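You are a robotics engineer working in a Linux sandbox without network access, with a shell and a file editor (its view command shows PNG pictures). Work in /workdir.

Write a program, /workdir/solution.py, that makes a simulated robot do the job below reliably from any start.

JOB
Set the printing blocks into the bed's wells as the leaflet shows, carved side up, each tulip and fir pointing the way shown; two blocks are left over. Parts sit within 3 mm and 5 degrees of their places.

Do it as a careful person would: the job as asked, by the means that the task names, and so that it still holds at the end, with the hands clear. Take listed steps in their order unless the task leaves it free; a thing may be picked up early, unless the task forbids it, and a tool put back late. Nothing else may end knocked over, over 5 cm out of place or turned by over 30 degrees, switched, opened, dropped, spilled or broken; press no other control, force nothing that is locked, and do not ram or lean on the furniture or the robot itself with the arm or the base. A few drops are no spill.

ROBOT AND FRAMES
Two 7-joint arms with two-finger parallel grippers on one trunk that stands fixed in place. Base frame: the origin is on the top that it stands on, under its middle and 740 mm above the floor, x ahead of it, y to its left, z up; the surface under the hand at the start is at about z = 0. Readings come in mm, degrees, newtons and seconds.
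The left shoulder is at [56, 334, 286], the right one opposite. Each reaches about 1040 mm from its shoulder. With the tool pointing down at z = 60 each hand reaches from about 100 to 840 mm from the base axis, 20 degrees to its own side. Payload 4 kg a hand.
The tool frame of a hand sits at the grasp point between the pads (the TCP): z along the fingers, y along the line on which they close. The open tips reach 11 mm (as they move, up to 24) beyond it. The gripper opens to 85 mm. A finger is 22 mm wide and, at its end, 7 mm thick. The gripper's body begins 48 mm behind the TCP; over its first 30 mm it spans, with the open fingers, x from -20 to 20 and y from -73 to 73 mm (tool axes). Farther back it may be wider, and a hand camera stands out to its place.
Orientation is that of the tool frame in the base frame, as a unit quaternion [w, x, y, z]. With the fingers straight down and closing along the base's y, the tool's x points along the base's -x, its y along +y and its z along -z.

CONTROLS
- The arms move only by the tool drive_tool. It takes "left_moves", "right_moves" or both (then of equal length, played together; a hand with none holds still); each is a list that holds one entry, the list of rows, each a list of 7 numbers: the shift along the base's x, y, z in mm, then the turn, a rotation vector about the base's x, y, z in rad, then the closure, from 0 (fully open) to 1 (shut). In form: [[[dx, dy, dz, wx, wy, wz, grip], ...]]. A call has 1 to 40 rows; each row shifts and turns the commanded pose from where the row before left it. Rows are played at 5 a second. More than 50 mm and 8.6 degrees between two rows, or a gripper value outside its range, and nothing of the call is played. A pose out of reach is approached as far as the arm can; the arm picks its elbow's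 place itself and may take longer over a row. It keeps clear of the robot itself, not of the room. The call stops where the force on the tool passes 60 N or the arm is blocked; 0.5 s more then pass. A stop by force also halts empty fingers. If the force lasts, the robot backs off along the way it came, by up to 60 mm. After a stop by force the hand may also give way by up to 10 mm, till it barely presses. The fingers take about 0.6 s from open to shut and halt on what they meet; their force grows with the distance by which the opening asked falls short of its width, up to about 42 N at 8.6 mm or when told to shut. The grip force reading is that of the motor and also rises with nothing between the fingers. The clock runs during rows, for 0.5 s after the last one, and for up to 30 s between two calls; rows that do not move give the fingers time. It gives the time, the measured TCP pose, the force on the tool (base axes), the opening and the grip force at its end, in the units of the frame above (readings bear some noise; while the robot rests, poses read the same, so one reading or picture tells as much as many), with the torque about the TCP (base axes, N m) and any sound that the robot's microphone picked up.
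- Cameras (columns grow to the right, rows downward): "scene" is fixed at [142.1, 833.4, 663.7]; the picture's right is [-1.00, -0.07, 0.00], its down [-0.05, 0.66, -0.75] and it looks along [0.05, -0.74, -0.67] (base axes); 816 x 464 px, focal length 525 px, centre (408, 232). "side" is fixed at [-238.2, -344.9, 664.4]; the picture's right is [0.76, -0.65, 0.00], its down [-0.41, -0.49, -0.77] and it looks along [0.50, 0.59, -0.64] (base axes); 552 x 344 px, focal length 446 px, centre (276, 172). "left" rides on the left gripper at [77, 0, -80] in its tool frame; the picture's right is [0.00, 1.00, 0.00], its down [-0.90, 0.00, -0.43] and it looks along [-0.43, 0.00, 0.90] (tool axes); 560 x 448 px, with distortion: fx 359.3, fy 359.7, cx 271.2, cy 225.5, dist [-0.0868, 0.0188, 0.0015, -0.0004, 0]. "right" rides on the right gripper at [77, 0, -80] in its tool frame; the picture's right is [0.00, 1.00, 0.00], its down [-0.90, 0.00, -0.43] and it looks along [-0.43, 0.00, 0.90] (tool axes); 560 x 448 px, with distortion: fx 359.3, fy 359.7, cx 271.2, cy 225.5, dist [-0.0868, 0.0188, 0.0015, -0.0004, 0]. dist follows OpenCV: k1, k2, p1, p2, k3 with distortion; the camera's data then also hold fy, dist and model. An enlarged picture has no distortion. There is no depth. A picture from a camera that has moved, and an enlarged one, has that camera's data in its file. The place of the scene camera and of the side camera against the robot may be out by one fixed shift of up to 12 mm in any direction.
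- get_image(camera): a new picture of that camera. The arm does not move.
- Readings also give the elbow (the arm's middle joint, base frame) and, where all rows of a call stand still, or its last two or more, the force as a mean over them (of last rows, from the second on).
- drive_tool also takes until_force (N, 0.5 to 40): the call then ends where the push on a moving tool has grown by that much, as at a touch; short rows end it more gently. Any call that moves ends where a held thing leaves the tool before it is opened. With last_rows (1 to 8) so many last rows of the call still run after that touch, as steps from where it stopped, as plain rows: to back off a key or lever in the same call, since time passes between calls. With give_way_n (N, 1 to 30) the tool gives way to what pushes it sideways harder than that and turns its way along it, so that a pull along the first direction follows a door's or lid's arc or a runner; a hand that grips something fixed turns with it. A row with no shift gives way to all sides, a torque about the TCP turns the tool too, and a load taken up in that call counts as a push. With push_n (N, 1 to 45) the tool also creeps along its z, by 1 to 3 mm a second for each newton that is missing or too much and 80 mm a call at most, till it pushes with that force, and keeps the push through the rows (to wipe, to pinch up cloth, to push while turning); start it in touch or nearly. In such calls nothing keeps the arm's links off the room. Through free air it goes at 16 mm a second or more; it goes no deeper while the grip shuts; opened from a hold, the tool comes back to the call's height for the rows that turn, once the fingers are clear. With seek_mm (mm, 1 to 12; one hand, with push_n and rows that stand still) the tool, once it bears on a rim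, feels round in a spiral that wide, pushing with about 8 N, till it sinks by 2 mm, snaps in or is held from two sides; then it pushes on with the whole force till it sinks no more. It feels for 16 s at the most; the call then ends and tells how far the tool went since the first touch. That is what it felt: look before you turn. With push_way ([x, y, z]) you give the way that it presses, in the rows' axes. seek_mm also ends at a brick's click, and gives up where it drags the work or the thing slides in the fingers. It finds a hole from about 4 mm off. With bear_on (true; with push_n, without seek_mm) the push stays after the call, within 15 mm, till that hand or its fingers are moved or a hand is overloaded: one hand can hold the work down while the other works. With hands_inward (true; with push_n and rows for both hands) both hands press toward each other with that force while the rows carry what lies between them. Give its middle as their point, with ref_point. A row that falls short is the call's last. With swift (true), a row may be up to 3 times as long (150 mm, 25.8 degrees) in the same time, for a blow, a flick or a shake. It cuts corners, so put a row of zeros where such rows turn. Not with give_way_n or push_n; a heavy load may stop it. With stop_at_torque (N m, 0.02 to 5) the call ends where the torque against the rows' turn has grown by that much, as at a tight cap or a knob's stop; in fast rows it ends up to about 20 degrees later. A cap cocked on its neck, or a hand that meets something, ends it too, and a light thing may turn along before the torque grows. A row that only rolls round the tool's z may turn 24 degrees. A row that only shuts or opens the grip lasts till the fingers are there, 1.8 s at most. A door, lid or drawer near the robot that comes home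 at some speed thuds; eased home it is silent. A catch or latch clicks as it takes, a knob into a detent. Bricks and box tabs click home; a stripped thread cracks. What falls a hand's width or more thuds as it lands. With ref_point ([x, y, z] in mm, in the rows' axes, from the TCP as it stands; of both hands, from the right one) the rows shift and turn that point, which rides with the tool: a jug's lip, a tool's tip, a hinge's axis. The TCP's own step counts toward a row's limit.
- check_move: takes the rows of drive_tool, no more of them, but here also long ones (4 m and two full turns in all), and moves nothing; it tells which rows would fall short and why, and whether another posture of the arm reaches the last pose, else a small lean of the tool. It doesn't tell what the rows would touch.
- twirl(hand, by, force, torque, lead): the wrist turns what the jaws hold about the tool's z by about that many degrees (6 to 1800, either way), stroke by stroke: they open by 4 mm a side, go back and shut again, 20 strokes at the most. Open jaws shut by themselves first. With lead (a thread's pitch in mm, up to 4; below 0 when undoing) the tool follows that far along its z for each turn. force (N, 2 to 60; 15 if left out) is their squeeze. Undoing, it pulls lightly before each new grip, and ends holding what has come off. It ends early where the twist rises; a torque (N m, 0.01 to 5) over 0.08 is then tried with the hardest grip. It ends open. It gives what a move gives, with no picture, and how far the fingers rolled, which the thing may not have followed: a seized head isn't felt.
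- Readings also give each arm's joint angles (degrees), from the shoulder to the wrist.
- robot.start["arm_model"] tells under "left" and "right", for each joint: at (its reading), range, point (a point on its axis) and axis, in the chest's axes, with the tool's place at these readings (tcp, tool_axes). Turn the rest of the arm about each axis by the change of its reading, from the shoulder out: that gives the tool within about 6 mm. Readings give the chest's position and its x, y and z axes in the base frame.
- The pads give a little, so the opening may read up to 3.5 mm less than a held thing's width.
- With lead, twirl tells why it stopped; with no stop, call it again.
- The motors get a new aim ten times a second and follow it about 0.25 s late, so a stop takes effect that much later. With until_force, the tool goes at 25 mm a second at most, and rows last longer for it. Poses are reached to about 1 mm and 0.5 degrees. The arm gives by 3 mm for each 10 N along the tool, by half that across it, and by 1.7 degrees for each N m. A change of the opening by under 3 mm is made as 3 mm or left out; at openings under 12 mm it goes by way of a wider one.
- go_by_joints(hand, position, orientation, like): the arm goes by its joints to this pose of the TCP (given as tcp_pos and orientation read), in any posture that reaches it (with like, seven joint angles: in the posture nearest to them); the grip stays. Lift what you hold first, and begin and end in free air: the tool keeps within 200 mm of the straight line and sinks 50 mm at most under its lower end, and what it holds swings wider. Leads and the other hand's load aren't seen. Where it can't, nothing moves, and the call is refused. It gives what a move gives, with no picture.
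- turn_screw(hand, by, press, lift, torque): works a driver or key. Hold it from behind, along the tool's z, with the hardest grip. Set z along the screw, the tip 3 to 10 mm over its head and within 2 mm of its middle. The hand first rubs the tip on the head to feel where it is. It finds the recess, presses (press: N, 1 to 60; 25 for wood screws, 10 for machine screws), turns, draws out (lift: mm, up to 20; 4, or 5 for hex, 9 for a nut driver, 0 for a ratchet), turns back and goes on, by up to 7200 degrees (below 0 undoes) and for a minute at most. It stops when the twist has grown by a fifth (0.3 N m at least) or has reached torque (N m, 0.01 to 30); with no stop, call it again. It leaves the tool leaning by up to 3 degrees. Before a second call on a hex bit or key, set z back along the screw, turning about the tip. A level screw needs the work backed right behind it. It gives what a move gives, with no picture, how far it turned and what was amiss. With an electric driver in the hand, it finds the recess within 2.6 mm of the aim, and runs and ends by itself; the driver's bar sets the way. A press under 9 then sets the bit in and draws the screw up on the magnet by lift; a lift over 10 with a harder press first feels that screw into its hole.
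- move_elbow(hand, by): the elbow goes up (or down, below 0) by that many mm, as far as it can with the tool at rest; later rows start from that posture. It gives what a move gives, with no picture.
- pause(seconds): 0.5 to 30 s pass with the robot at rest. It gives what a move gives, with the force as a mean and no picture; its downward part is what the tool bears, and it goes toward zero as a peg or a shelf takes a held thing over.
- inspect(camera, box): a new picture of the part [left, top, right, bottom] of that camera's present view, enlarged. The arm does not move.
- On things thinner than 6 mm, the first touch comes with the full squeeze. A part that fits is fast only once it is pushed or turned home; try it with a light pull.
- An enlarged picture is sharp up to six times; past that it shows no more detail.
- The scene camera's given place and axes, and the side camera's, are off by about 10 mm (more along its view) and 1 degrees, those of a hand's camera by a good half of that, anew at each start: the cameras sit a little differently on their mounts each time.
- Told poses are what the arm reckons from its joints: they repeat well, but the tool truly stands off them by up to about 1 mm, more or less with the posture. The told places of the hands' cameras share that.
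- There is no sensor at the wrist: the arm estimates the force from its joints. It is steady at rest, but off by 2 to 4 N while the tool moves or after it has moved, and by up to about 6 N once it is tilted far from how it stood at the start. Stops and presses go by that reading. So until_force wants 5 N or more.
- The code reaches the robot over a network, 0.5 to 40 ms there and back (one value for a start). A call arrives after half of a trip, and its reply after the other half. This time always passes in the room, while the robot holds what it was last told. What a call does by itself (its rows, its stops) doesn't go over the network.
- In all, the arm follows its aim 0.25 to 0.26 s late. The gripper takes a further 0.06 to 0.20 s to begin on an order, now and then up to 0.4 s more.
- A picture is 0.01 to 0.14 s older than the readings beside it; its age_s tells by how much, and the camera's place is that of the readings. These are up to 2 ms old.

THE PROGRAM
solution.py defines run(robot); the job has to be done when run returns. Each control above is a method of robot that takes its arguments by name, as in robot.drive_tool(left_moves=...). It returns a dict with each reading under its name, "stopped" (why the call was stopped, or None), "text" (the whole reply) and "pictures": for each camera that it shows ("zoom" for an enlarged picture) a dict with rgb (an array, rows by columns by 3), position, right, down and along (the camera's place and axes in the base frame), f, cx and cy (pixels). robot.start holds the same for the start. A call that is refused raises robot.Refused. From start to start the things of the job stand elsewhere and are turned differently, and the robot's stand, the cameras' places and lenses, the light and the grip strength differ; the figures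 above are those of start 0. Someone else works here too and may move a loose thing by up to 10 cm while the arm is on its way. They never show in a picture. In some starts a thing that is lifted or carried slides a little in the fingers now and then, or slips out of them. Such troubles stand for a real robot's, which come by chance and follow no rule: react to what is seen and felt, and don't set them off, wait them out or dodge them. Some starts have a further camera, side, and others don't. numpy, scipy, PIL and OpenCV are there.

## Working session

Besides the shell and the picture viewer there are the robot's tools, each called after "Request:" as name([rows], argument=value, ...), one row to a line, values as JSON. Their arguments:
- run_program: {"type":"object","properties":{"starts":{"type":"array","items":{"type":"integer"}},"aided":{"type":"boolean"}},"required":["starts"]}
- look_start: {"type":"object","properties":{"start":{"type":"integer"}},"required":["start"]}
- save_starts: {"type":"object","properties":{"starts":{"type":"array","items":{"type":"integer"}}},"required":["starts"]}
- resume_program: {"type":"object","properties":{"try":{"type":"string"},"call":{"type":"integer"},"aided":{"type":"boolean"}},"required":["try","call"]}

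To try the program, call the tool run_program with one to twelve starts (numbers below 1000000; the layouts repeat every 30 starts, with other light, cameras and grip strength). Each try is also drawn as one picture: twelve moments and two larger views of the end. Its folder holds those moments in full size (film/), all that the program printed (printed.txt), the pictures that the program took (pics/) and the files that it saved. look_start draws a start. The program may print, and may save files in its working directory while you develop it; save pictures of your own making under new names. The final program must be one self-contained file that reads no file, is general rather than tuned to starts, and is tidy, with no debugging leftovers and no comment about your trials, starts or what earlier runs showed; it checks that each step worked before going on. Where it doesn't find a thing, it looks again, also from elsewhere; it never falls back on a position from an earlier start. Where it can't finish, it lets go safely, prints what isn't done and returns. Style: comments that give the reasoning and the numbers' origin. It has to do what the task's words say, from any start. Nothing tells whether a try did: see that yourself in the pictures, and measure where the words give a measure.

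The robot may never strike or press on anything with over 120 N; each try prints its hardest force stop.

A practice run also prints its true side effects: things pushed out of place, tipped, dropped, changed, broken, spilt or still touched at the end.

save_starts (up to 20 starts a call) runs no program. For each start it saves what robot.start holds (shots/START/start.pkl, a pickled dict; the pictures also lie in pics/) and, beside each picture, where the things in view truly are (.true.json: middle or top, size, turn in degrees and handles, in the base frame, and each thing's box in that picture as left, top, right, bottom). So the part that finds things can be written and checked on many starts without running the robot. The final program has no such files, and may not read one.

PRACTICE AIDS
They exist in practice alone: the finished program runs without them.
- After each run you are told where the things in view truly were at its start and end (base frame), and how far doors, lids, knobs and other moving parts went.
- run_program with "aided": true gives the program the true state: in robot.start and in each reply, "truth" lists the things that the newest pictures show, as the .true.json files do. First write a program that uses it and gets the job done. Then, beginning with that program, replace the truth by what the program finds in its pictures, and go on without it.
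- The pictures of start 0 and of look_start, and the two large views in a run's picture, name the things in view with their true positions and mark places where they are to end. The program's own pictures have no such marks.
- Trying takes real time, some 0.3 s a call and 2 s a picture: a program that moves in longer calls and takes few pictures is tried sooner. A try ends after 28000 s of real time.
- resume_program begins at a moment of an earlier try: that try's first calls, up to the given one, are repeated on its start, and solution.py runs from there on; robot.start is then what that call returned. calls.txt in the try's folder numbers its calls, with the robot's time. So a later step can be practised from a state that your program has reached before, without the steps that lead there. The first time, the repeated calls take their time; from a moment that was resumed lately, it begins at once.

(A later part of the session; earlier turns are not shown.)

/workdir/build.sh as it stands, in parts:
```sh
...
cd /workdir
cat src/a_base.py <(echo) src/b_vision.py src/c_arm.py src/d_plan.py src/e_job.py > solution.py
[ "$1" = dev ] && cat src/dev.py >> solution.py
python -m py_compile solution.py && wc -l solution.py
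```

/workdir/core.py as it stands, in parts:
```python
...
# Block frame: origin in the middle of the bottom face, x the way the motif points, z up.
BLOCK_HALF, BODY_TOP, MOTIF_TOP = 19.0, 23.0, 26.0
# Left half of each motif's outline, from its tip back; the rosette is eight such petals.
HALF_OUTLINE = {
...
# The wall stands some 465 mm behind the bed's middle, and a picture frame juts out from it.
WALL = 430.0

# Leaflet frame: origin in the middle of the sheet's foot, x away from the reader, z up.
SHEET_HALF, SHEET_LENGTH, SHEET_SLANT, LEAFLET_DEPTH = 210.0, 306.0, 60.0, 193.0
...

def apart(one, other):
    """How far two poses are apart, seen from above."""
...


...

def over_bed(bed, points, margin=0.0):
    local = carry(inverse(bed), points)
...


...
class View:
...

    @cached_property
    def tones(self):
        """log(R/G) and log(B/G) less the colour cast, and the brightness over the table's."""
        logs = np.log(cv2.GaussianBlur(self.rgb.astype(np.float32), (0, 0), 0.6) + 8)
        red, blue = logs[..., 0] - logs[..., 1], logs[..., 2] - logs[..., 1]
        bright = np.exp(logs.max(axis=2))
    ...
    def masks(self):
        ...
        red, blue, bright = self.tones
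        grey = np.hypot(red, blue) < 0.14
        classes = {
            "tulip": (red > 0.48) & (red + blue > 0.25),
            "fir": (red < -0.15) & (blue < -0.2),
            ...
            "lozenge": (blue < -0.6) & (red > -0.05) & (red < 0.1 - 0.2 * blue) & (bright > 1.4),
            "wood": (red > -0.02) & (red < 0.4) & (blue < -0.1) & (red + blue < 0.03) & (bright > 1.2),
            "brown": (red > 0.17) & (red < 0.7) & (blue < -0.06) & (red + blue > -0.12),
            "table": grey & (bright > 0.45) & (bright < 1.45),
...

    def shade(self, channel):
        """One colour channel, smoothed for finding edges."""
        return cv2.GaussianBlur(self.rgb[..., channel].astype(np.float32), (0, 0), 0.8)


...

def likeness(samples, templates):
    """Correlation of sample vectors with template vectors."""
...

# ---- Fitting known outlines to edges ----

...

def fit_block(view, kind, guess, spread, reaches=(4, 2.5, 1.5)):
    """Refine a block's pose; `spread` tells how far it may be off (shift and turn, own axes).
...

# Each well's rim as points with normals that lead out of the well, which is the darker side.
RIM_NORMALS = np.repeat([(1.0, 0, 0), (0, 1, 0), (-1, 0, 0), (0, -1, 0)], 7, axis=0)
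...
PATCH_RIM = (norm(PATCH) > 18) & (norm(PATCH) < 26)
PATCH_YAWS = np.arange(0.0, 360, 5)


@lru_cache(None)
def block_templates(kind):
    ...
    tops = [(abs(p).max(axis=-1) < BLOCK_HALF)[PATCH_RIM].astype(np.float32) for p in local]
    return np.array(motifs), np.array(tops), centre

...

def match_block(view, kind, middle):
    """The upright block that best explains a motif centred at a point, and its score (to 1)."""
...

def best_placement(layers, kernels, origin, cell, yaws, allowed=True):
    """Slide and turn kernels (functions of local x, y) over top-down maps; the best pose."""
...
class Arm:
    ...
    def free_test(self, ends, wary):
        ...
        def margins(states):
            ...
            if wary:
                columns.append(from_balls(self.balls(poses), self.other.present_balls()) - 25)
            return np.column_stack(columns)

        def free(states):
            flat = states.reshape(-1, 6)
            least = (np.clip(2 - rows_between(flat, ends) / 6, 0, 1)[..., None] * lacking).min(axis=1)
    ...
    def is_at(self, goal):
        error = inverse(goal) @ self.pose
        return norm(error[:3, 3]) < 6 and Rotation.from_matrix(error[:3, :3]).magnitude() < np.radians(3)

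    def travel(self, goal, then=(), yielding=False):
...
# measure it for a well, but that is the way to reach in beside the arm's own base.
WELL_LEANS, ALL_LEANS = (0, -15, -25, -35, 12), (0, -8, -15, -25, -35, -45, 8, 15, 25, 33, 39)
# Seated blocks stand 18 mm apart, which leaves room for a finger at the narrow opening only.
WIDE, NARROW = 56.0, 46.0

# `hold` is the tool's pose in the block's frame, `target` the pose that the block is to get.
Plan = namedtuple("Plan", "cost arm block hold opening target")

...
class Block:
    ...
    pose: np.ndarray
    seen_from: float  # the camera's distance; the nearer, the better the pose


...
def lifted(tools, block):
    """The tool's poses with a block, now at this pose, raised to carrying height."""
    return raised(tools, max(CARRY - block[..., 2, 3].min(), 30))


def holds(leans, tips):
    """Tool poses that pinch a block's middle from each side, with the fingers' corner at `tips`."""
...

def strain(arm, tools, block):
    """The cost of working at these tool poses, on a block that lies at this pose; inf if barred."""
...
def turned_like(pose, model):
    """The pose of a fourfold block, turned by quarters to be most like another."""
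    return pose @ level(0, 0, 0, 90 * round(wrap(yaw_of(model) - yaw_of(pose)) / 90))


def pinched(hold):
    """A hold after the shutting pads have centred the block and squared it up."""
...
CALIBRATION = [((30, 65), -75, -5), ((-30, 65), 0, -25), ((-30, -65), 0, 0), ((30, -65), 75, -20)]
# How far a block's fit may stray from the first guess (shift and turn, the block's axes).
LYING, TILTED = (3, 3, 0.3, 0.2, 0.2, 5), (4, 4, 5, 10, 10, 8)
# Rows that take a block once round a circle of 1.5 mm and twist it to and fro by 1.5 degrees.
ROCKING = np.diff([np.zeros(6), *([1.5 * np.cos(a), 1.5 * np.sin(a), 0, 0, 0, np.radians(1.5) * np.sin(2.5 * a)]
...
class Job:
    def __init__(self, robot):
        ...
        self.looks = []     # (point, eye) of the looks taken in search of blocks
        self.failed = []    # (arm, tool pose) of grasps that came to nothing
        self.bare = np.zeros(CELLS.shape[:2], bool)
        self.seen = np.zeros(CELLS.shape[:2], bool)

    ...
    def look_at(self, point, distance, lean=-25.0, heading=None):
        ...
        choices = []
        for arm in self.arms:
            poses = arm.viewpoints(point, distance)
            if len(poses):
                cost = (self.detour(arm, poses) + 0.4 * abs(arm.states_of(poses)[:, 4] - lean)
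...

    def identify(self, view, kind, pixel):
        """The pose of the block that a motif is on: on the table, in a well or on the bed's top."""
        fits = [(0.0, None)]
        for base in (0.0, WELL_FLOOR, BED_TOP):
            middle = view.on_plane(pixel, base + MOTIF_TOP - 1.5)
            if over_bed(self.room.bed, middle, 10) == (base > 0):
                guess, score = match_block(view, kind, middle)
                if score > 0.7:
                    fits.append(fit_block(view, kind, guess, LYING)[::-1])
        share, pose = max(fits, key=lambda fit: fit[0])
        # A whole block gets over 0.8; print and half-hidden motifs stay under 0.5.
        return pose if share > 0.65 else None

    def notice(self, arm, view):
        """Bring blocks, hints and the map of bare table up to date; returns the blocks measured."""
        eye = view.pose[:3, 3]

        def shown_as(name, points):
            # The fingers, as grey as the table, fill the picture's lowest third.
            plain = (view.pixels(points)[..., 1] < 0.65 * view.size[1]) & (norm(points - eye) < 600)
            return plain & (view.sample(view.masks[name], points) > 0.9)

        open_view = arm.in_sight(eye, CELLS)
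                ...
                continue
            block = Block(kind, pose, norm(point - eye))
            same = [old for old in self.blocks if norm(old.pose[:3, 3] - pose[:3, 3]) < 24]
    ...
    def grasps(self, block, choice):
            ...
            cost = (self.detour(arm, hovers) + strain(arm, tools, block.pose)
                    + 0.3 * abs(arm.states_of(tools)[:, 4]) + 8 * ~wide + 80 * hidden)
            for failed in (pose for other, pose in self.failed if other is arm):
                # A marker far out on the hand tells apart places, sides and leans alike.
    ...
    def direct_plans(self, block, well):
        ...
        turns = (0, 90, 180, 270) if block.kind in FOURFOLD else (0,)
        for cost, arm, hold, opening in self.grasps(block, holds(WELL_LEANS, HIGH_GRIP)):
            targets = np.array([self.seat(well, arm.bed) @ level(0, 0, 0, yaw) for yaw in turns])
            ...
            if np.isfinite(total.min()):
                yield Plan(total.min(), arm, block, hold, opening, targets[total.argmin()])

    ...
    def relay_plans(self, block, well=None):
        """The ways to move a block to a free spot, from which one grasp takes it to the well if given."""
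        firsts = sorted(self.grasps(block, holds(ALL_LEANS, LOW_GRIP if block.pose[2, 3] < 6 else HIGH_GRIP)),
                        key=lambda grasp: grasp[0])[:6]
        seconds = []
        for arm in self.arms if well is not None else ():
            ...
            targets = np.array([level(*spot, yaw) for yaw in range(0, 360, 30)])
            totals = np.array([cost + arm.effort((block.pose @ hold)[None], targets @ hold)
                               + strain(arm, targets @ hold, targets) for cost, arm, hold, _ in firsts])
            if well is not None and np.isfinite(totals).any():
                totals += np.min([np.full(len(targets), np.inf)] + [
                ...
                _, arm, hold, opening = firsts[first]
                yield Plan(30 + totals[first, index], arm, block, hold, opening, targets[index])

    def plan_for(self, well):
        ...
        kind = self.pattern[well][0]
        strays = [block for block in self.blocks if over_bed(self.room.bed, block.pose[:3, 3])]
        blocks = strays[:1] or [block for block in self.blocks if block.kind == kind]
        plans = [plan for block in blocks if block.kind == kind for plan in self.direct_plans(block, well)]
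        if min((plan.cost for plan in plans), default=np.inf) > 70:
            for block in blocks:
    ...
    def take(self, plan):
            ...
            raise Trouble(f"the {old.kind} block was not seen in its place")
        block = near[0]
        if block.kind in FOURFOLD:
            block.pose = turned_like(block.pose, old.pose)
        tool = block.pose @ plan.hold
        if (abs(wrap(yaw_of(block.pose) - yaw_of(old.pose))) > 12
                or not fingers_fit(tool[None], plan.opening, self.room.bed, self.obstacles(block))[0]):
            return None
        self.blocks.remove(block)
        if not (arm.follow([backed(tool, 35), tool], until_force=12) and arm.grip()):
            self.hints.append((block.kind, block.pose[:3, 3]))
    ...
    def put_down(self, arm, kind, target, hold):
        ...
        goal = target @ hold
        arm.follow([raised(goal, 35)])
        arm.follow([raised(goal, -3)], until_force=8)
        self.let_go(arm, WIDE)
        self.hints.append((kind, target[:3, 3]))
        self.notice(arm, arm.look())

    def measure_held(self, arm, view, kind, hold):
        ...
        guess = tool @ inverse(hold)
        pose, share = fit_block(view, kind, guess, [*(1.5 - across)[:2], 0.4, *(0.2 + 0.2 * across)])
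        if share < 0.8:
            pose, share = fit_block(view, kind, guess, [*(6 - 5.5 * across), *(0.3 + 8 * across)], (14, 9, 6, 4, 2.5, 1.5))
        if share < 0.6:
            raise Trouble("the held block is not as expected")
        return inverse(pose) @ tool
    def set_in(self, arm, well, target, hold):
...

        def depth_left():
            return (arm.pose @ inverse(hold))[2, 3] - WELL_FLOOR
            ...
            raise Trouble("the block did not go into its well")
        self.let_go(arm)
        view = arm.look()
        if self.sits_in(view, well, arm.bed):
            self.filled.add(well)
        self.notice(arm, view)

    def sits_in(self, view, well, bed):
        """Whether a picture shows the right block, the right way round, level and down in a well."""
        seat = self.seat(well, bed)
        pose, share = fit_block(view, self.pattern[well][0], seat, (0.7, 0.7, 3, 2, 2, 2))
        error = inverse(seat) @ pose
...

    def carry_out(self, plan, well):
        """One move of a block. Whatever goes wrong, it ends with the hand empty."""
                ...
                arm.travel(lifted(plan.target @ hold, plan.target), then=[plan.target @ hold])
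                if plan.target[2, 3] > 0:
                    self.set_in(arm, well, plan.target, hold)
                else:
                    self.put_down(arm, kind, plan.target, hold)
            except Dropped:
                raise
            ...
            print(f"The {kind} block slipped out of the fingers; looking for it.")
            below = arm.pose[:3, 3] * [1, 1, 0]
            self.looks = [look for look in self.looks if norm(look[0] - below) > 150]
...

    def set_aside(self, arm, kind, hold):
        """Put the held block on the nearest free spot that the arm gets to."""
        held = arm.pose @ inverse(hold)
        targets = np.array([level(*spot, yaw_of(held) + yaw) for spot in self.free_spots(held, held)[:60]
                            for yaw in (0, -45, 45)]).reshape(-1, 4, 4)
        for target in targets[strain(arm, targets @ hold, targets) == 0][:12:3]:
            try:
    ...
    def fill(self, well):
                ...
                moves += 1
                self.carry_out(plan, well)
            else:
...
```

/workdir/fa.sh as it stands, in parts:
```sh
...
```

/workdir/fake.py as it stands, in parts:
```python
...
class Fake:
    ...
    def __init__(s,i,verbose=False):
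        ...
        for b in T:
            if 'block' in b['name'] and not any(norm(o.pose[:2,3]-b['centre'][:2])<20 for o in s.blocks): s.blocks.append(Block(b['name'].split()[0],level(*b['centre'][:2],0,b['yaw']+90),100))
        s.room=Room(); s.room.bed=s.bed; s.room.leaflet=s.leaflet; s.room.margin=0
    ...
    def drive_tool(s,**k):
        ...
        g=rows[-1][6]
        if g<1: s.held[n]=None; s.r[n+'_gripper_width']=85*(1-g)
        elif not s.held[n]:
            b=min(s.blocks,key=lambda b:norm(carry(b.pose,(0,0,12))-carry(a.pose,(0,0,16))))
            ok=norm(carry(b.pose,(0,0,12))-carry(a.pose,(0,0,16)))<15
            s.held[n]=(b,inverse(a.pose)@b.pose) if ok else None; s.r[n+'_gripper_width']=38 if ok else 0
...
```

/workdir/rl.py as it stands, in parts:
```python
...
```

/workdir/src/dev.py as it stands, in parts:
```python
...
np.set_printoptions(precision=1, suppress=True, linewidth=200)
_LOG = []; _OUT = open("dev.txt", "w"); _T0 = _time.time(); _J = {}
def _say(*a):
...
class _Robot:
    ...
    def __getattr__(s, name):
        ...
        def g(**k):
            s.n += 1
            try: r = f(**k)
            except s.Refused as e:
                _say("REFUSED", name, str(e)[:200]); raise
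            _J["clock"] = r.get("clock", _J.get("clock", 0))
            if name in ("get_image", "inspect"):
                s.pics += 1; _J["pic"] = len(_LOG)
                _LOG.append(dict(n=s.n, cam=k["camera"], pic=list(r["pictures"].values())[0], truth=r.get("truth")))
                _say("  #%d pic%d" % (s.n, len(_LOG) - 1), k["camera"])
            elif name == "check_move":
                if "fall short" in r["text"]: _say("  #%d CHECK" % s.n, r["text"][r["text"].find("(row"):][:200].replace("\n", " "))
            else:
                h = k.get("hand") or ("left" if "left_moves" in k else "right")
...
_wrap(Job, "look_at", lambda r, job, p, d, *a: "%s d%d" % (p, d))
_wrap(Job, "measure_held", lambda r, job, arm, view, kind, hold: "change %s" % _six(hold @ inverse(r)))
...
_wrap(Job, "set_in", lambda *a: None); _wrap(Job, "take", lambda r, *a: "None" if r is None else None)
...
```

```bash
cd /workdir
python - <<'E'
s=open('src/b_vision.py').read()
s=s.replace('''        grey = np.hypot(red, blue) < 0.14
        classes = {''','''        grey = np.hypot(red, blue) < 0.14
        glare = self.rgb[..., :2].min(axis=2) > 235  # a block's top may be too bright to show a colour
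        classes = {''')
s=s.replace('''            "wood": (red > -0.02) & (red < 0.4) & (blue < -0.1) & (red + blue < 0.03) & (bright > 1.2),
''','''            "wood": (red > -0.02) & (red < 0.4) & (blue < -0.1) & (red + blue < 0.03) & (bright > 1.2) | glare,
''')
a=s.index('def match_block'); b=s.index('def best_placement')
s=s[:a]+'''def match_block(view, kind, plane):
    """The block that best explains a motif centred in a plane, and its score (up to 1)."""
    motifs, tops, centre = block_templates(kind)
    patch = cv2.GaussianBlur(view.sample(view.masks[kind], carry(plane, PATCH)), (0, 0), 0.8)
    motif_score = motifs @ standard(patch.ravel())
    # The square top face tells the yaw where the motif can't: a rosette repeats every 45 degrees.
    face = view.sample(view.masks["wood"] * view.shade(1), carry(plane, PATCH - [0, 0, 1.5]))
    face_score = tops @ standard(face[PATCH_RIM])
    best = np.argmax(motif_score + 0.5 * face_score)
    pose = plane @ level(0, 0, -MOTIF_MIDDLE, PATCH_YAWS[best]) @ frame(position=-centre)
    return pose, motif_score[best] if face_score[best] > 0.25 else 0.0


def match_tilted(view, kind, middle):
    """The share and pose of the best fit to a motif, centred near a point, that may face any way."""
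    towards = unit(view.pose[:3, 3] - middle)
    tilts = [turn("ZYZ", (way, tilt, -way)) for tilt in range(0, 91, 15)
             for way in np.linspace(0, 360, 1 + round(23 * np.sin(np.radians(tilt))), endpoint=False)]
    matches = [match_block(view, kind, frame(tilt, middle)) for tilt in tilts if tilt[:, 2] @ towards > 0.3]
    # A plane and its mirror image about the line of sight match alike, so several are followed up.
    guesses = [pose for pose, score in sorted(matches, key=lambda match: -match[1])[:8] if score > 0.65]
    fits = [fit_block(view, kind, guess, TILTED, (6, 4, 2.5, 1.5, 1.5))[::-1] for guess in guesses]
    return max(fits, key=lambda fit: fit[0], default=(0.0, None))


'''+s[b:]
a=s.index('def likeness'); b=s.index('# ---- Fitting known outlines')
s=s[:a]+'''def standard(samples):
    """Sample vectors scaled so that their products are correlations."""
    return unit(samples - np.mean(samples, axis=-1, keepdims=True))


'''+s[b:]
s=s.replace("    return np.array(motifs), np.array(tops), centre","    return standard(np.array(motifs)), standard(np.array(tops)), centre")
s=s.replace('''PATCH_YAWS = np.arange(0.0, 360, 5)
''','''PATCH_YAWS = np.arange(0.0, 360, 5)
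# How far a block's fit may stray from such a first guess (shift and turn, the block's axes).
LYING, TILTED = (3, 3, 0.3, 0.2, 0.2, 5), (8, 8, 12, 8, 8, 6)
''')
s=s.replace('''    def shade(self, channel):
        """One colour channel, smoothed for finding edges."""
        return cv2.GaussianBlur(self.rgb[..., channel].astype(np.float32), (0, 0), 0.8)
''','''    @cached_property
    def shades(self):
        """The colour channels, smoothed for finding edges."""
        return cv2.split(cv2.GaussianBlur(self.rgb.astype(np.float32), (0, 0), 0.8))
''')
import re
s=re.sub(r'view\.shade\((MOTIF_CHANNEL\[kind\]|\d)\)',r'view.shades[\1]',s)
open('src/b_vision.py','w').write(s)

s=open('src/a_base.py').read()
s=s.replace('''BLOCK_HALF, BODY_TOP, MOTIF_TOP = 19.0, 23.0, 26.0
''','''BLOCK_HALF, BODY_TOP, MOTIF_MIDDLE, MOTIF_TOP = 19.0, 23.0, 24.5, 26.0
''')
s=s.replace('''def over_bed(''','''def middle_of(block):
    return carry(block, (0, 0, MOTIF_TOP / 2))


def is_level(block):
    """Whether a block stands flat, carved side up, on the table or in a well or on the bed."""
    return tilt_of(block) < 4 and block[2, 3] < BED_TOP + 4


def over_bed(''')
open('src/a_base.py','w').write(s)

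s=open('src/d_plan.py').read()
s=s.replace('''WELL_LEANS, ALL_LEANS = (0, -15, -25, -35, 12), (0, -8, -15, -25, -35, -45, 8, 15, 25, 33, 39)
''','''# The leans beyond -45 are for a block that has fallen on its side.
WELL_LEANS = (0, -15, -25, -35, 12)
ALL_LEANS = (0, -8, -15, -25, -35, -45, -55, -65, -75, 8, 15, 25, 33, 39)
INSET = 6.0  # the middle of the touching part of a pad, from its end
''')
s=s.replace("max(CARRY - block[..., 2, 3].min(), 30)","max(CARRY - carry(block, BLOCK_CORNERS)[..., 2].min(), 30)")
a=s.index('def holds('); b=s.index('def strain(')
s=s[:a]+'''def holds(leans, tips=(HIGH_GRIP,), shifts=(0,)):
    """Tool poses that pinch a block from each side, with the fingers' corner at the heights `tips`
    and the pads so far from the middle of the faces."""
    sides, leans, tips, shifts = np.array(list(product((0, 90, 180, 270), leans, tips, shifts)), float).T
    rotations = turn("ZY", np.column_stack([sides, leans])) @ DOWN
    height = tips + INSET * np.cos(np.radians(leans)) + FINGER_WIDTH / 2 * abs(np.sin(np.radians(leans)))
    pinch = np.column_stack([shifts * np.cos(np.radians(sides)), shifts * np.sin(np.radians(sides)), height])
    return frame(rotations, pinch - (FINGER_TIP - INSET) * rotations[:, :, 2])


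def side_and_lean(hold):
    side = 90 * round(bearing(hold[:3, 1]) / 90) + 90
    fingers = turn("z", -side) @ hold[:3, 2]
    return side, np.degrees(np.arctan2(-fingers[0], -fingers[2]))


def pinched(hold):
    """A hold after the shutting pads have centred the block and squared it up."""
    side, lean = side_and_lean(hold)
    return level(0, 0, 0, side) @ frame(turn("y", lean) @ DOWN, turn("z", -side) @ hold[:3, 3] * [1, 0, 1])


def set_down(places, hold):
    """The block's poses as it is let go at these level places.

    The hand can't lean by over 45 degrees there, but a block that stands on an edge drops back
    onto its bottom from up to 57.
    """
    side, lean = side_and_lean(hold)
    rotation = turn("ZYZ", (side, max(-45 - lean, 0), -side))
    lowest = (BLOCK_CORNERS @ rotation.T)[:, 2].min()
    return places @ frame(rotation, [0, 0, -lowest] - rotation @ [0, 0, MOTIF_TOP / 2] * [1, 1, 0])


'''+s[b:]
s=s[:s.rindex('def pinched(hold)')].rstrip()+"\n"
s=s.replace("# `hold` is the tool's pose in the block's frame, `target` the pose that the block is to get.\nPlan = namedtuple(\"Plan\", \"cost arm block hold opening target\")",
 "# `hold` is the tool's pose in the block's frame, `target` the pose that the block is to get, and\n# `well` is None for a move to a free spot.\nPlan = namedtuple(\"Plan\", \"cost arm block hold opening target well\")")
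open('src/d_plan.py','w').write(s)

s=open('src/c_arm.py').read()
s=s.replace('''                columns.append(from_balls(self.balls(poses), self.other.present_balls()) - 25)
''','''                columns.append(from_balls(self.balls(poses), self.other.present_balls()) - 25)
            if self.loaded:
                # A block is carried low and over the table, where it comes to no harm if it slips.
                columns += [200 - states[:, 2], carry(inverse(self.room.bed), poses[:, :3, 3])[:, 0] - TABLE_BACK]
''')
open('src/c_arm.py','w').write(s)
s=open('src/a_base.py').read()
s=s.replace('''WALL = 430.0
''','''WALL = 430.0
TABLE_BACK = -280.0  # on the robot's side the table goes on for at least 70 mm beyond this
''')
open('src/a_base.py','w').write(s)

s=open('src/e_job.py').read()
s=s.replace('''# How far a block's fit may stray from the first guess (shift and turn, the block's axes).
LYING, TILTED = (3, 3, 0.3, 0.2, 0.2, 5), (4, 4, 5, 10, 10, 8)
''','')
a=s.index('    def identify('); b=s.index('    def notice(')
s=s[:a]+'''    def identify(self, view, kind, pixel):
        """The pose of the block that a motif is on, or None.

        It stands on the table, in a well or on the bed's top, unless a fall has left it tilted.
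        """
        fits = [(0.0, None)]
        for base in (0.0, WELL_FLOOR, BED_TOP):
            middle = view.on_plane(pixel, base + MOTIF_MIDDLE)
            if over_bed(self.room.bed, middle, 10) == (base > 0):
                guess, score = match_block(view, kind, frame(position=middle))
                if score > 0.7:
                    fits.append(fit_block(view, kind, guess, LYING)[::-1])
        share, pose = max(fits, key=lambda fit: fit[0])
        middle = view.on_plane(pixel, 35)
        if share < 0.9 and any(norm(middle - place) < 160 for place in self.mishaps) and norm(middle - view.pose[:3, 3]) < 400:
            tilted_share, tilted_pose = match_tilted(view, kind, middle)
            if tilted_share > max(share + 0.08, 0.75):
                return tilted_pose
        # A whole block gets over 0.8; print and half-hidden motifs stay under 0.5.
        return pose if share > 0.65 else None

'''+s[b:]
s=s.replace('''        self.failed = []    # (arm, tool pose) of grasps that came to nothing
''','''        self.failed = []    # (arm, tool pose) of grasps that came to nothing
        self.mishaps = []   # points round which a block may have been left tilted
''')
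s=s.replace('''                    + 0.3 * abs(arm.states_of(tools)[:, 4]) + 8 * ~wide + 80 * hidden)
''','''                    + 0.3 * abs(arm.states_of(tools)[:, 4:]).sum(axis=1) + off_centre + 8 * ~wide + 80 * hidden)
''')
s=s.replace('''        for arm in self.arms:
            hovers = backed(tools, HOVER)
''','''        off_centre = np.maximum(norm(carry(tools, [(0, 0, FINGER_TIP - INSET)])[:, 0] - middle_of(block.pose)) - 5, 0)
        hovers = backed(tools, HOVER)
        for arm in self.arms:
''')
s=s.replace("holds(WELL_LEANS, HIGH_GRIP)","holds(WELL_LEANS)")
s=s.replace("targets[total.argmin()])","targets[total.argmin()], well)")
s=s.replace('''        firsts = sorted(self.grasps(block, holds(ALL_LEANS, LOW_GRIP if block.pose[2, 3] < 6 else HIGH_GRIP)),
                        key=lambda grasp: grasp[0])[:6]
''','''        firsts = sorted(self.grasps(block, holds(ALL_LEANS, (LOW_GRIP, HIGH_GRIP), (0, -8, 8))),
                        key=lambda grasp: grasp[0])[:8]
''')
s=s.replace('''            totals = np.array([cost + arm.effort((block.pose @ hold)[None], targets @ hold)
                               + strain(arm, targets @ hold, targets) for cost, arm, hold, _ in firsts])
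''','''            totals = np.array([cost + arm.effort((block.pose @ hold)[None], set_down(targets, hold) @ hold)
                               + strain(arm, set_down(targets, hold) @ hold, targets) for cost, arm, hold, _ in firsts])
''')
s=s.replace("hold, opening, targets[index])","hold, opening, set_down(targets[index], hold), None)")
s=s.replace('''        plans = [plan for block in blocks if block.kind == kind for plan in self.direct_plans(block, well)]
''','''        plans = [plan for block in blocks if block.kind == kind and is_level(block.pose)
                 for plan in self.direct_plans(block, well)]
''')
s=s.replace("over_bed(self.room.bed, block.pose[:3, 3])]","over_bed(self.room.bed, middle_of(block.pose))]")
s=s.replace('''        if (abs(wrap(yaw_of(block.pose) - yaw_of(old.pose))) > 12
''','''        if (angle_between(block.pose, old.pose) > 12
''')
s=s.replace('''        arm.follow([raised(goal, 35)])
        arm.follow([raised(goal, -3)], until_force=8)
        self.let_go(arm, WIDE)
        self.hints.append((kind, target[:3, 3]))
''','''        arm.follow([raised(goal, 35)])
        arm.follow([raised(goal, -8)], until_force=8)
        self.let_go(arm, WIDE)
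        self.hints.append((kind, target[:3, 3]))
''')
a=s.index('        def depth_left():'); b=s.index('        self.let_go(arm)\n        view = arm.look()')
s=s[:a]+'''        def is_home():
            # If the block has slid down in the fingers, the hand stops short and a picture has to tell.
            return (arm.pose @ inverse(hold))[2, 3] < WELL_FLOOR + 2.5 or self.sits_in(arm.look(), well, bed)

        arm.follow([raised(goal, 30), raised(goal, rim + 8)])
        # Aiming 3 mm too deep gives a push of 10 N on the well's floor.
        arm.follow([raised(goal, rim + 2), raised(goal, -3)], until_force=20)
        # The chamfers are too rough to guide a block by themselves: rock it in, else feel round.
        remedies = [dict(arm.moves(ROCKING), push_n=12), dict(arm.moves(np.zeros((3, 6))), push_n=10, seek_mm=4)]
        while not is_home():
            if not remedies:
                arm.follow([raised(arm.pose, CARRY - WELL_FLOOR)])
                raise Trouble("the block did not go into its well")
            arm.call("drive_tool", **remedies.pop(0), push_way=[0, 0, -1])
'''+s[b:]
s=s.replace('''            self.filled.add(well)
        self.notice(arm, view)
''','''            self.filled.add(well)
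        else:
            self.mishaps.append(target[:3, 3])
        self.notice(arm, view)
''')
s=s.replace("    def carry_out(self, plan, well):","    def carry_out(self, plan):").replace("self.carry_out(plan, well)","self.carry_out(plan)")
s=s.replace('''                if plan.target[2, 3] > 0:
                    self.set_in(arm, well, plan.target, hold)
                else:
                    self.put_down(arm, kind, plan.target, hold)
''','''                if plan.well is None:
                    self.put_down(arm, kind, plan.target, hold)
                else:
                    self.set_in(arm, plan.well, plan.target, hold)
''')
a=s.index('            below = arm.pose[:3, 3] * [1, 1, 0]'); b=s.index('    def set_aside(')
s=s[:a]+'''            self.find_fallen(arm, kind)

    def find_fallen(self, arm, kind):
        """Look from above for a block that has slipped, then from the sides, to which it may face."""
        place = arm.pose[:3, 3] * [1, 1, 0]
        self.mishaps.append(place)
        self.looks = [look for look in self.looks if norm(look[0] - place) > 150]
        self.seen &= norm(CELLS - place) > 150
        known = list(self.blocks)
        arm.follow([raised(arm.pose, 50)])
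        for lean, way in ((-25, 0), (12, 0), (12, 90), (12, 180), (12, 270)):
            with suppress(Trouble):
                view = self.look_at(place, 260, lean, yaw_of(self.room.bed) + 180 + way if lean > 0 else None)
                if any(block.kind == kind and all(apart(block.pose, old.pose) > 15 for old in known)
                       for block in self.notice(self.active, view)):
                    return

'''+s[b:]
s=s.replace('''        targets = np.array([level(*spot, yaw_of(held) + yaw) for spot in self.free_spots(held, held)[:60]
                            for yaw in (0, -45, 45)]).reshape(-1, 4, 4)
''','''        targets = set_down(np.array([level(*spot, yaw_of(held) + yaw) for spot in self.free_spots(held, held)[:60]
                                     for yaw in (0, -45, 45)]).reshape(-1, 4, 4), hold)
''')
open('src/e_job.py','w').write(s)
s=open('src/a_base.py').read()
s=s.replace('''def apart(''','''def angle_between(one, other):
    return np.degrees(Rotation.from_matrix(one[:3, :3].T @ other[:3, :3]).magnitude())


def apart(''')
open('src/a_base.py','w').write(s)
s=open('src/c_arm.py').read()
s=s.replace('''        error = inverse(goal) @ self.pose
        return norm(error[:3, 3]) < 6 and Rotation.from_matrix(error[:3, :3]).magnitude() < np.radians(3)
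''','''        return norm(goal[:3, 3] - self.pose[:3, 3]) < 6 and angle_between(goal, self.pose) < 3
''')
open('src/c_arm.py','w').write(s)

s=open('src/dev.py').read()
s=s.replace('''            s.n += 1
''','''            s.n += 1
            if _DROP and name == "drive_tool":
                h = "left" if "left_moves" in k else "right"; arm = [a for a in _J["job"].arms if a.name == h][0]; rows = k[h + "_moves"][0]
                if arm.loaded and len(rows) > 5 and len(k) == 1 and _J["drops"] < 24 and _rng.random() < _DROP:
                    path = arm.pose[:3, 3] + np.cumsum(np.array(rows)[:, :3], axis=0)
                    ok = np.flatnonzero(over_bed(arm.room.bed, path, 25))
                    if len(ok) > 1:
                        cut = max(1, _rng.choice(ok) - 2); _J["drops"] += 1
                        f(**{h + "_moves": [rows[:cut] + [[*r[:6], 0.3] for r in (rows[cut:] + [[0.0] * 7] * 3)[:4]]]})
                        f(**{h + "_moves": [[[0, 0, 25, 0, 0, 0, 0.3]] * 2]})
                        k = {h + "_moves": [[[0, 0, 0, 0, 0, 0, 1]]]}; _say("INJECTED DROP")
''')
s=s.replace('''_LOG = [];''','''_DROP = 0.0; _rng = np.random.default_rng(); _HELD = []
_LOG = [];''').replace('_J = {}','_J = {"drops": 0}')
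s=s.replace('''lambda r, job, arm, view, kind, hold: "change %s" % _six(hold @ inverse(r)))''','''lambda r, job, arm, view, kind, hold: _HELD.append((_J["pic"], kind, hold, r)) or "change %s share %.2f" % (_six(hold @ inverse(r)), _J["fit"][1]))''')
s=s.replace("dict(log=_LOG,","dict(log=_LOG, held=_HELD,")
open('src/dev.py','w').write(s)
E
./build.sh && cp solution.py core.py && python - <<'E'
from rl import *
import time
L=runlog(10,7)
for i in (10,19,26):
    v=L['view'](i)
    for kind,px,area in motif_blobs(v):
        p=v.on_plane(px,24.5)
        if p is None or area<100: continue
        g,sc=match_block(v,kind,frame(position=p)); pose,sh=fit_block(v,kind,g,LYING); t=time.time(); s2,p2=match_tilted(v,kind,v.on_plane(px,35))
        print(i,kind,pose[:3,3],'score %.2f share %.2f'%(sc,sh),'| tilted %.2f'%s2,p2 is not None and (p2[:3,3],round(tilt_of(p2),1)),'%.1fs'%(time.time()-t))
L=runlog(10,2)
for i in (33,34):
    v=L['view'](i)
    for kind,px,area in motif_blobs(v):
        p=v.on_plane(px,36.5)
        if p is None or area<100 or norm(p[:2]-[319,20])>20: continue
        g,sc=match_block(v,kind,frame(position=p)); pose,sh=fit_block(v,kind,g,LYING); s2,p2=match_tilted(v,kind,v.on_plane(px,35))
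        print(i,kind,pose[:3,3],'score %.2f share %.2f'%(sc,sh),'| tilted %.2f'%s2,p2 is not None and (p2[:3,3],p2[:3,2],round(tilt_of(p2),1)))
grid([L['view'](i).rgb for i in (33,34,35)],3)
E
```

```text
1699 solution.py
10 tulip [ -35.7  -127.26    0.02] score 0.93 share 0.98 | tilted 1.00 (array([ -33.35, -127.79,    2.01]), np.float64(2.4)) 0.7s
19 tulip [ 409.61 -367.73    0.02] score 0.97 share 0.98 | tilted 1.00 (array([ 411.94, -371.04,    6.03]), np.float64(7.7)) 0.6s
19 fir [ 382.31 -437.02    0.04] score 0.99 share 0.99 | tilted 1.00 (array([ 383.52, -436.54,    2.63]), np.float64(1.4)) 0.4s
19 fir [ 293.64 -372.96    0.01] score 0.98 share 0.97 | tilted 0.99 (array([ 294.74, -372.99,    0.96]), np.float64(0.9)) 0.9s
19 rosette [ 456.18 -301.86   -0.  ] score 0.00 share 0.09 | tilted 0.00 False 0.1s
26 tulip [ -36.46 -127.61    0.04] score 0.95 share 0.96 | tilted 0.98 (array([ -33.97, -126.14,    4.35]), np.float64(3.2)) 0.6s
33 tulip [319.26  17.46  12.01] score 0.97 share 0.89 | tilted 1.00 (array([320.07,  10.42,  18.02]), array([-0.06,  0.27,  0.96]), np.float64(16.3))
34 tulip [318.53  16.96  12.01] score 0.98 share 0.82 | tilted 0.98 (array([316.19,  10.01,  16.56]), array([0.12, 0.27, 0.96]), np.float64(17.1))
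```

View /workdir/v/a.png

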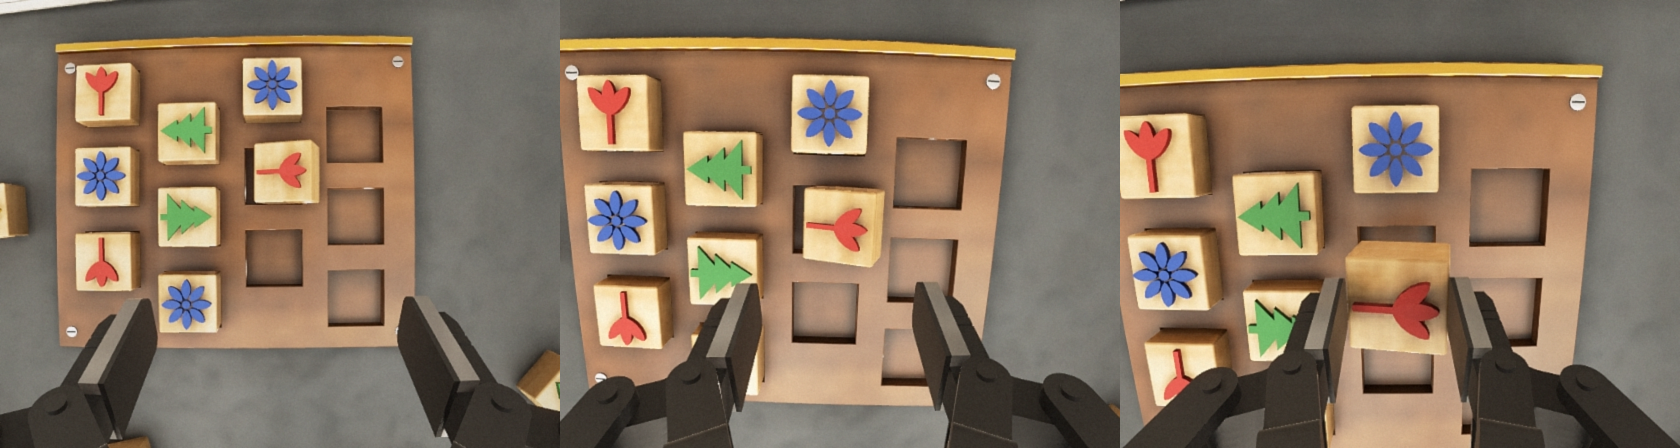

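```bash
cd /workdir && python - <<'E'
import re
s=open('src/b_vision.py').read()
a=s.index('def fit_block('); b=s.index("# Each well's rim as points")
s=s[:a]+'''def fit_block(views, kind, guess, spread, reaches=(4, 2.5, 1.5)):
    """Refine a block's pose; `spread` tells how far it may be off (shift and turn, own axes).

    Returns the share of the motif's outline that lies on edges of the pictures, and the pose.
    """
    def misses(v):
        return np.concatenate([miss(carry(guess @ nudge(v[:6]), points + v[6] * normals))
                               for (points, normals), (_, miss) in zip(outlines, edges)])

    values = np.zeros(7)  # the last is a swelling of the outline, which takes up blur and glare
    for reach in reaches:
        pose = guess @ nudge(values[:6])
        outlines = [motif_silhouette(kind, carry(inverse(pose), view.pose[:3, 3])) for view in views]
        if min(len(points) for points, _ in outlines) < 12:
            return 0.0, pose
        edges = [find_edges(view, view.shades[MOTIF_CHANNEL[kind]], carry(pose, points + values[6] * normals),
                            normals @ pose[:3, :3].T, pose[:3, 2], reach)
                 for view, (points, normals) in zip(views, outlines)]
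        values = settle(misses, values, [*spread, 0.25], reach)
    return np.sum(abs(misses(values)) < 0.7) / sum(len(points) for points, _ in outlines), guess @ nudge(values[:6])


'''+s[b:]
s=s.replace("fit_block(view, kind, guess, TILTED, (6, 4, 2.5, 1.5, 1.5))[::-1]","fit_block([view], kind, guess, TILTED, (6, 4, 2.5, 1.5, 1.5))")
open('src/b_vision.py','w').write(s)
s=open('src/d_plan.py').read()
s=s.replace('''    seen_from: float  # the camera's distance; the nearer, the better the pose
''','''    views: list  # that the pose rests on

    @property
    def seen_from(self):
        """The camera's distance; the nearer, the better the pose."""
        return norm(self.views[-1].pose[:3, 3] - self.pose[:3, 3])
''')
open('src/d_plan.py','w').write(s)
s=open('src/e_job.py').read()
s=s.replace("fit_block(view, kind, guess, LYING)[::-1]","fit_block([view], kind, guess, LYING)")
s=s.replace("if share < 0.9 and any(","if share < 0.94 and any(").replace("max(share + 0.08, 0.75)","max(share + 0.06, 0.75)")
s=s.replace("Block(kind, pose, norm(point - eye))","Block(kind, pose, [view])")
s=s.replace('''        block = near[0]
        if block.kind in FOURFOLD:
''','''        block = near[0]
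        if not (is_level(block.pose) and is_level(old.pose)):
            # One picture gives a tilted block only to about 6 mm and 8 degrees; two do far better.
            share, pose = max((fit_block(old.views + block.views, block.kind, guess, TILTED, (14, 9, 6, 4, 2.5, 1.5))
                               for guess in (block.pose, old.pose)), key=lambda fit: fit[0])
            if share > 0.7:
                block.pose, block.views = pose, old.views + block.views
        if block.kind in FOURFOLD:
''')
a=s.index("        pose, share = fit_block(view, kind, guess, [*(1.5"); b=s.index("        if share < 0.6:\n            raise Trouble(\"the held")
s=s[:a]+'''        share, pose = fit_block([view], kind, guess, [*(1 - 0.5 * across)[:2], 3, *(0.2 + 0.2 * across)], (6, 4, 2.5, 1.5))
        if share < 0.8:
            share, pose = fit_block([view], kind, guess, [*(6 - 5.5 * across), *(0.3 + 8 * across)], (14, 9, 6, 4, 2.5, 1.5))
'''+s[b:]
s=s.replace("pose, share = fit_block(view, self.pattern[well][0], seat,","share, pose = fit_block([view], self.pattern[well][0], seat,")
open('src/e_job.py','w').write(s)
s=open('src/d_plan.py').read()
s=s.replace("    return pose @ level(0, 0, 0, 90 * round(wrap(yaw_of(model) - yaw_of(pose)) / 90))","    return pose @ level(0, 0, 0, 90 * round(yaw_of(inverse(pose) @ model) / 90))")
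open('src/d_plan.py','w').write(s)
s=open('src/dev.py').read()
s=s.replace('_J["fit"][1]','_J["fit"][9]').replace('_J["fit"][0]','_J["fit"][1]').replace('_J["fit"][9]','_J["fit"][0]')
open('src/dev.py','w').write(s)
s=open('fake.py').read()
s=s.replace("level(*b['centre'][:2],0,b['yaw']+90),100)","level(*b['centre'][:2],0,b['yaw']+90),[])")
open('fake.py','w').write(s)
E
./build.sh && cp solution.py core.py && python - <<'E'
from rl import *
L=runlog(10,2)
vs=[L['view'](i) for i in (33,34)]
for v in vs:
    for kind,px,area in motif_blobs(v):
        p=v.on_plane(px,36.5)
        if p is None or area<100 or norm(p[:2]-[319,20])>20: continue
        s2,p2=match_tilted(v,kind,v.on_plane(px,35)); s3,p3=fit_block(vs,kind,p2,TILTED,(14, 9, 6, 4, 2.5, 1.5))
        print(s3,p3[:3,3],p3[:3,2],tilt_of(p3),carry(p3,BLOCK_CORNERS)[:,2])
E
timeout 200 python fake.py 20 27 16; ./build.sh dev; sed -i 's/^_DROP = 0.0/_DROP = 0.6/' solution.py; grep -n "^_DROP" solution.py
```

```text
1710 solution.py
0.9775280898876404 [319.65   8.5   15.85] [-0.03  0.34  0.94] 19.947422896949515 [ 8.83 33.27  9.97 34.41 21.74 46.18 22.88 47.32]
0.9777777777777777 [319.19   8.38  15.91] [-0.01  0.34  0.94] 20.049958528807284 [ 9.17 33.6   9.62 34.04 22.19 46.62 22.64 47.06]
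20 BAD sim 651 cpu 48 calls 372 checks 121 noway 2 {'room': 9, 'arms': 32, 'swivel': 63} [] ['The tulip for well 9 has to wait: it has not worked in many ', 'Trying another way, as the tulip block was missed.'] 22
27 OK  sim 247 cpu 15 calls 129 checks 41 noway 1 {'room': 28, 'arms': 41, 'swivel': 54} [] [] 0
16 BAD sim 698 cpu 45 calls 378 checks 115 noway 1 {'room': 6, 'arms': 24, 'swivel': 78} [] ['Trying another way, as the right arm found no way.', 'The fir for well 10 has to wait: it has not worked in many a'] 25
1798 solution.py
1716:_DROP = 0.6; _rng = np.random.default_rng(); _HELD = []
```

```bash
cd /workdir && sed -i 's/carry(a.pose,(0,0,16)))<15/carry(a.pose,(0,0,16)))<20/' fake.py && timeout 100 python -u fake.py -v 20 > f3.txt; tail -1 f3.txt;  grep -m3 -B8 -A2 missed f3.txt | cut -c1-150 | head -30
```

```text
20 BAD sim 595 cpu 72 calls 292 checks 121 noway 6 {'room': 6, 'arms': 32, 'swivel': 43} [] ['The tulip for well 9 has to wait: it has not worked in many ', 'The tulip for well 9 has to wait: it has not worked in many '] 3
```

```bash
cd /workdir && grep -v "^ *[0-9]*   drive" f3.txt | sed -n '38,64p' | cut -c1-150
```

```text
  204 travel right [ 20. 263. 115. 120.   0.   0.] -> [ 20. 263. 115. 120.   0.   0.] 
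  209 travel right [ 20. 263.  89. 120.   0.  -0.] -> [ 20. 263.  89. 120.  -0.   0.] 
  215 travel right [ 20. 263. 115. 120.   0.   0.] -> [ 20. 263. 115. 120.   0.   0.] 
  220 travel right [ 20. 263.  89. 120.   0.  -0.] -> [ 20. 263.  89. 120.  -0.   0.] 
  226 travel right [ 20. 263. 115. 120.   0.   0.] -> [ 20. 263. 115. 120.   0.   0.] 
  230 travel right [ 20. 263.  89. 120.  -0.  -0.] -> [ 20. 263.  89. 120.  -0.   0.] 
  236 travel right [ 20. 263. 115. 120.   0.   0.] -> [ 20. 263. 115. 120.   0.   0.] 
  241 travel right [ 20. 263.  89. 120.  -0.  -0.] -> [ 20. 263.  89. 120.  -0.  -0.] 
  247 travel right [ 20. 263. 115. 120.   0.   0.] -> [ 20. 263. 115. 120.   0.   0.] 
  252 travel right [ 20. 263.  89. 120.  -0.  -0.] -> [ 20. 263.  89. 120.  -0.  -0.] 
  258 travel right [ 20. 263. 115. 120.   0.   0.] -> [ 20. 263. 115. 120.   0.   0.] 
  263 travel right [ 20. 263.  89. 120.  -0.  -0.] -> [ 20. 263.  89. 120.  -0.   0.] 
  269 travel right [ 20. 263. 115. 120.   0.   0.] -> [ 20. 263. 115. 120.   0.   0.] 
  274 travel right [ 20. 263.  89. 120.   0.  -0.] -> [ 20. 263.  89. 120.  -0.   0.] 
  280 The tulip for well 9 has to wait: it has not worked in many attempts.
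  280 travel right [ 20. 263. 115. 120.   0.   0.] -> [ 20. 263. 115. 120.   0.   0.] 
  284 travel right [ 20. 263.  89. 120.   0.  -0.] -> [-14. 247.  89. 134.  -0.   0.] 
  291 travel right [-14. 247.  98. 134.  -0.  -0.] -> [  2. 500. 103. 138.   0.   0.] 
  297 travel right [  2. 500.  89. 138.   0.  -0.] -> [ 19. 364.  89. 121.   0.   0.] 
  304 travel left [-19. 330. 265.  24.  15.   0.] -> [-76. 611. 104.  67.  12.   0.] 
  304 travel right [ 19. 364. 115. 121.   0.   0.] -> [-90. 644. 204.  89. -23.   0.] True
  316 travel left [-78. 606.  91.  69.  12.  -0.] -> [-57. 636.  91. 107.  12.   0.] 
  324 travel left [-55. 632. 116. 105.  12.  -0.] -> [-95. 506. 103.  76.   0.   0.] 
  330 travel left [-95. 506.  89.  76.   0.  -0.] -> [-67. 682.  89. 117.   0.  -0.] 
  338 travel left [-67. 682. 115. 117.  -0.  -0.] -> [-81. 670. 203. 126. -25.   0.] 
  340 travel left [-81. 670. 203. 126. -25.   0.] -> [-73. 659. 103.  13. -15.   0.] 
  347 travel left [-73. 677.  91.  13. -15.  -0.] -> [-71. 545.  91.  31. -15.   0.] 
```

```bash
cd /workdir && python - <<'E'
s=open('fake.py').read()
s=s.replace("        if g<1: s.held[n]=None;","        if g<1 and s.held[n]: P=s.held[n][0].pose; s.held[n][0].pose=level(*P[:2,3],12*over_bed(s.bed,P[:3,3]),yaw_of(P))\n        if g<1: s.held[n]=None;")
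open('fake.py','w').write(s)
E
timeout 200 python fake.py 20 16
```

```text
20 OK  sim 242 cpu 17 calls 134 checks 42 noway 0 {'room': 9, 'arms': 32, 'swivel': 37} [] [] 0
16 OK  sim 287 cpu 19 calls 143 checks 43 noway 1 {'room': 6, 'arms': 24, 'swivel': 49} [] ['Trying another way, as the right arm found no way.'] 1
```

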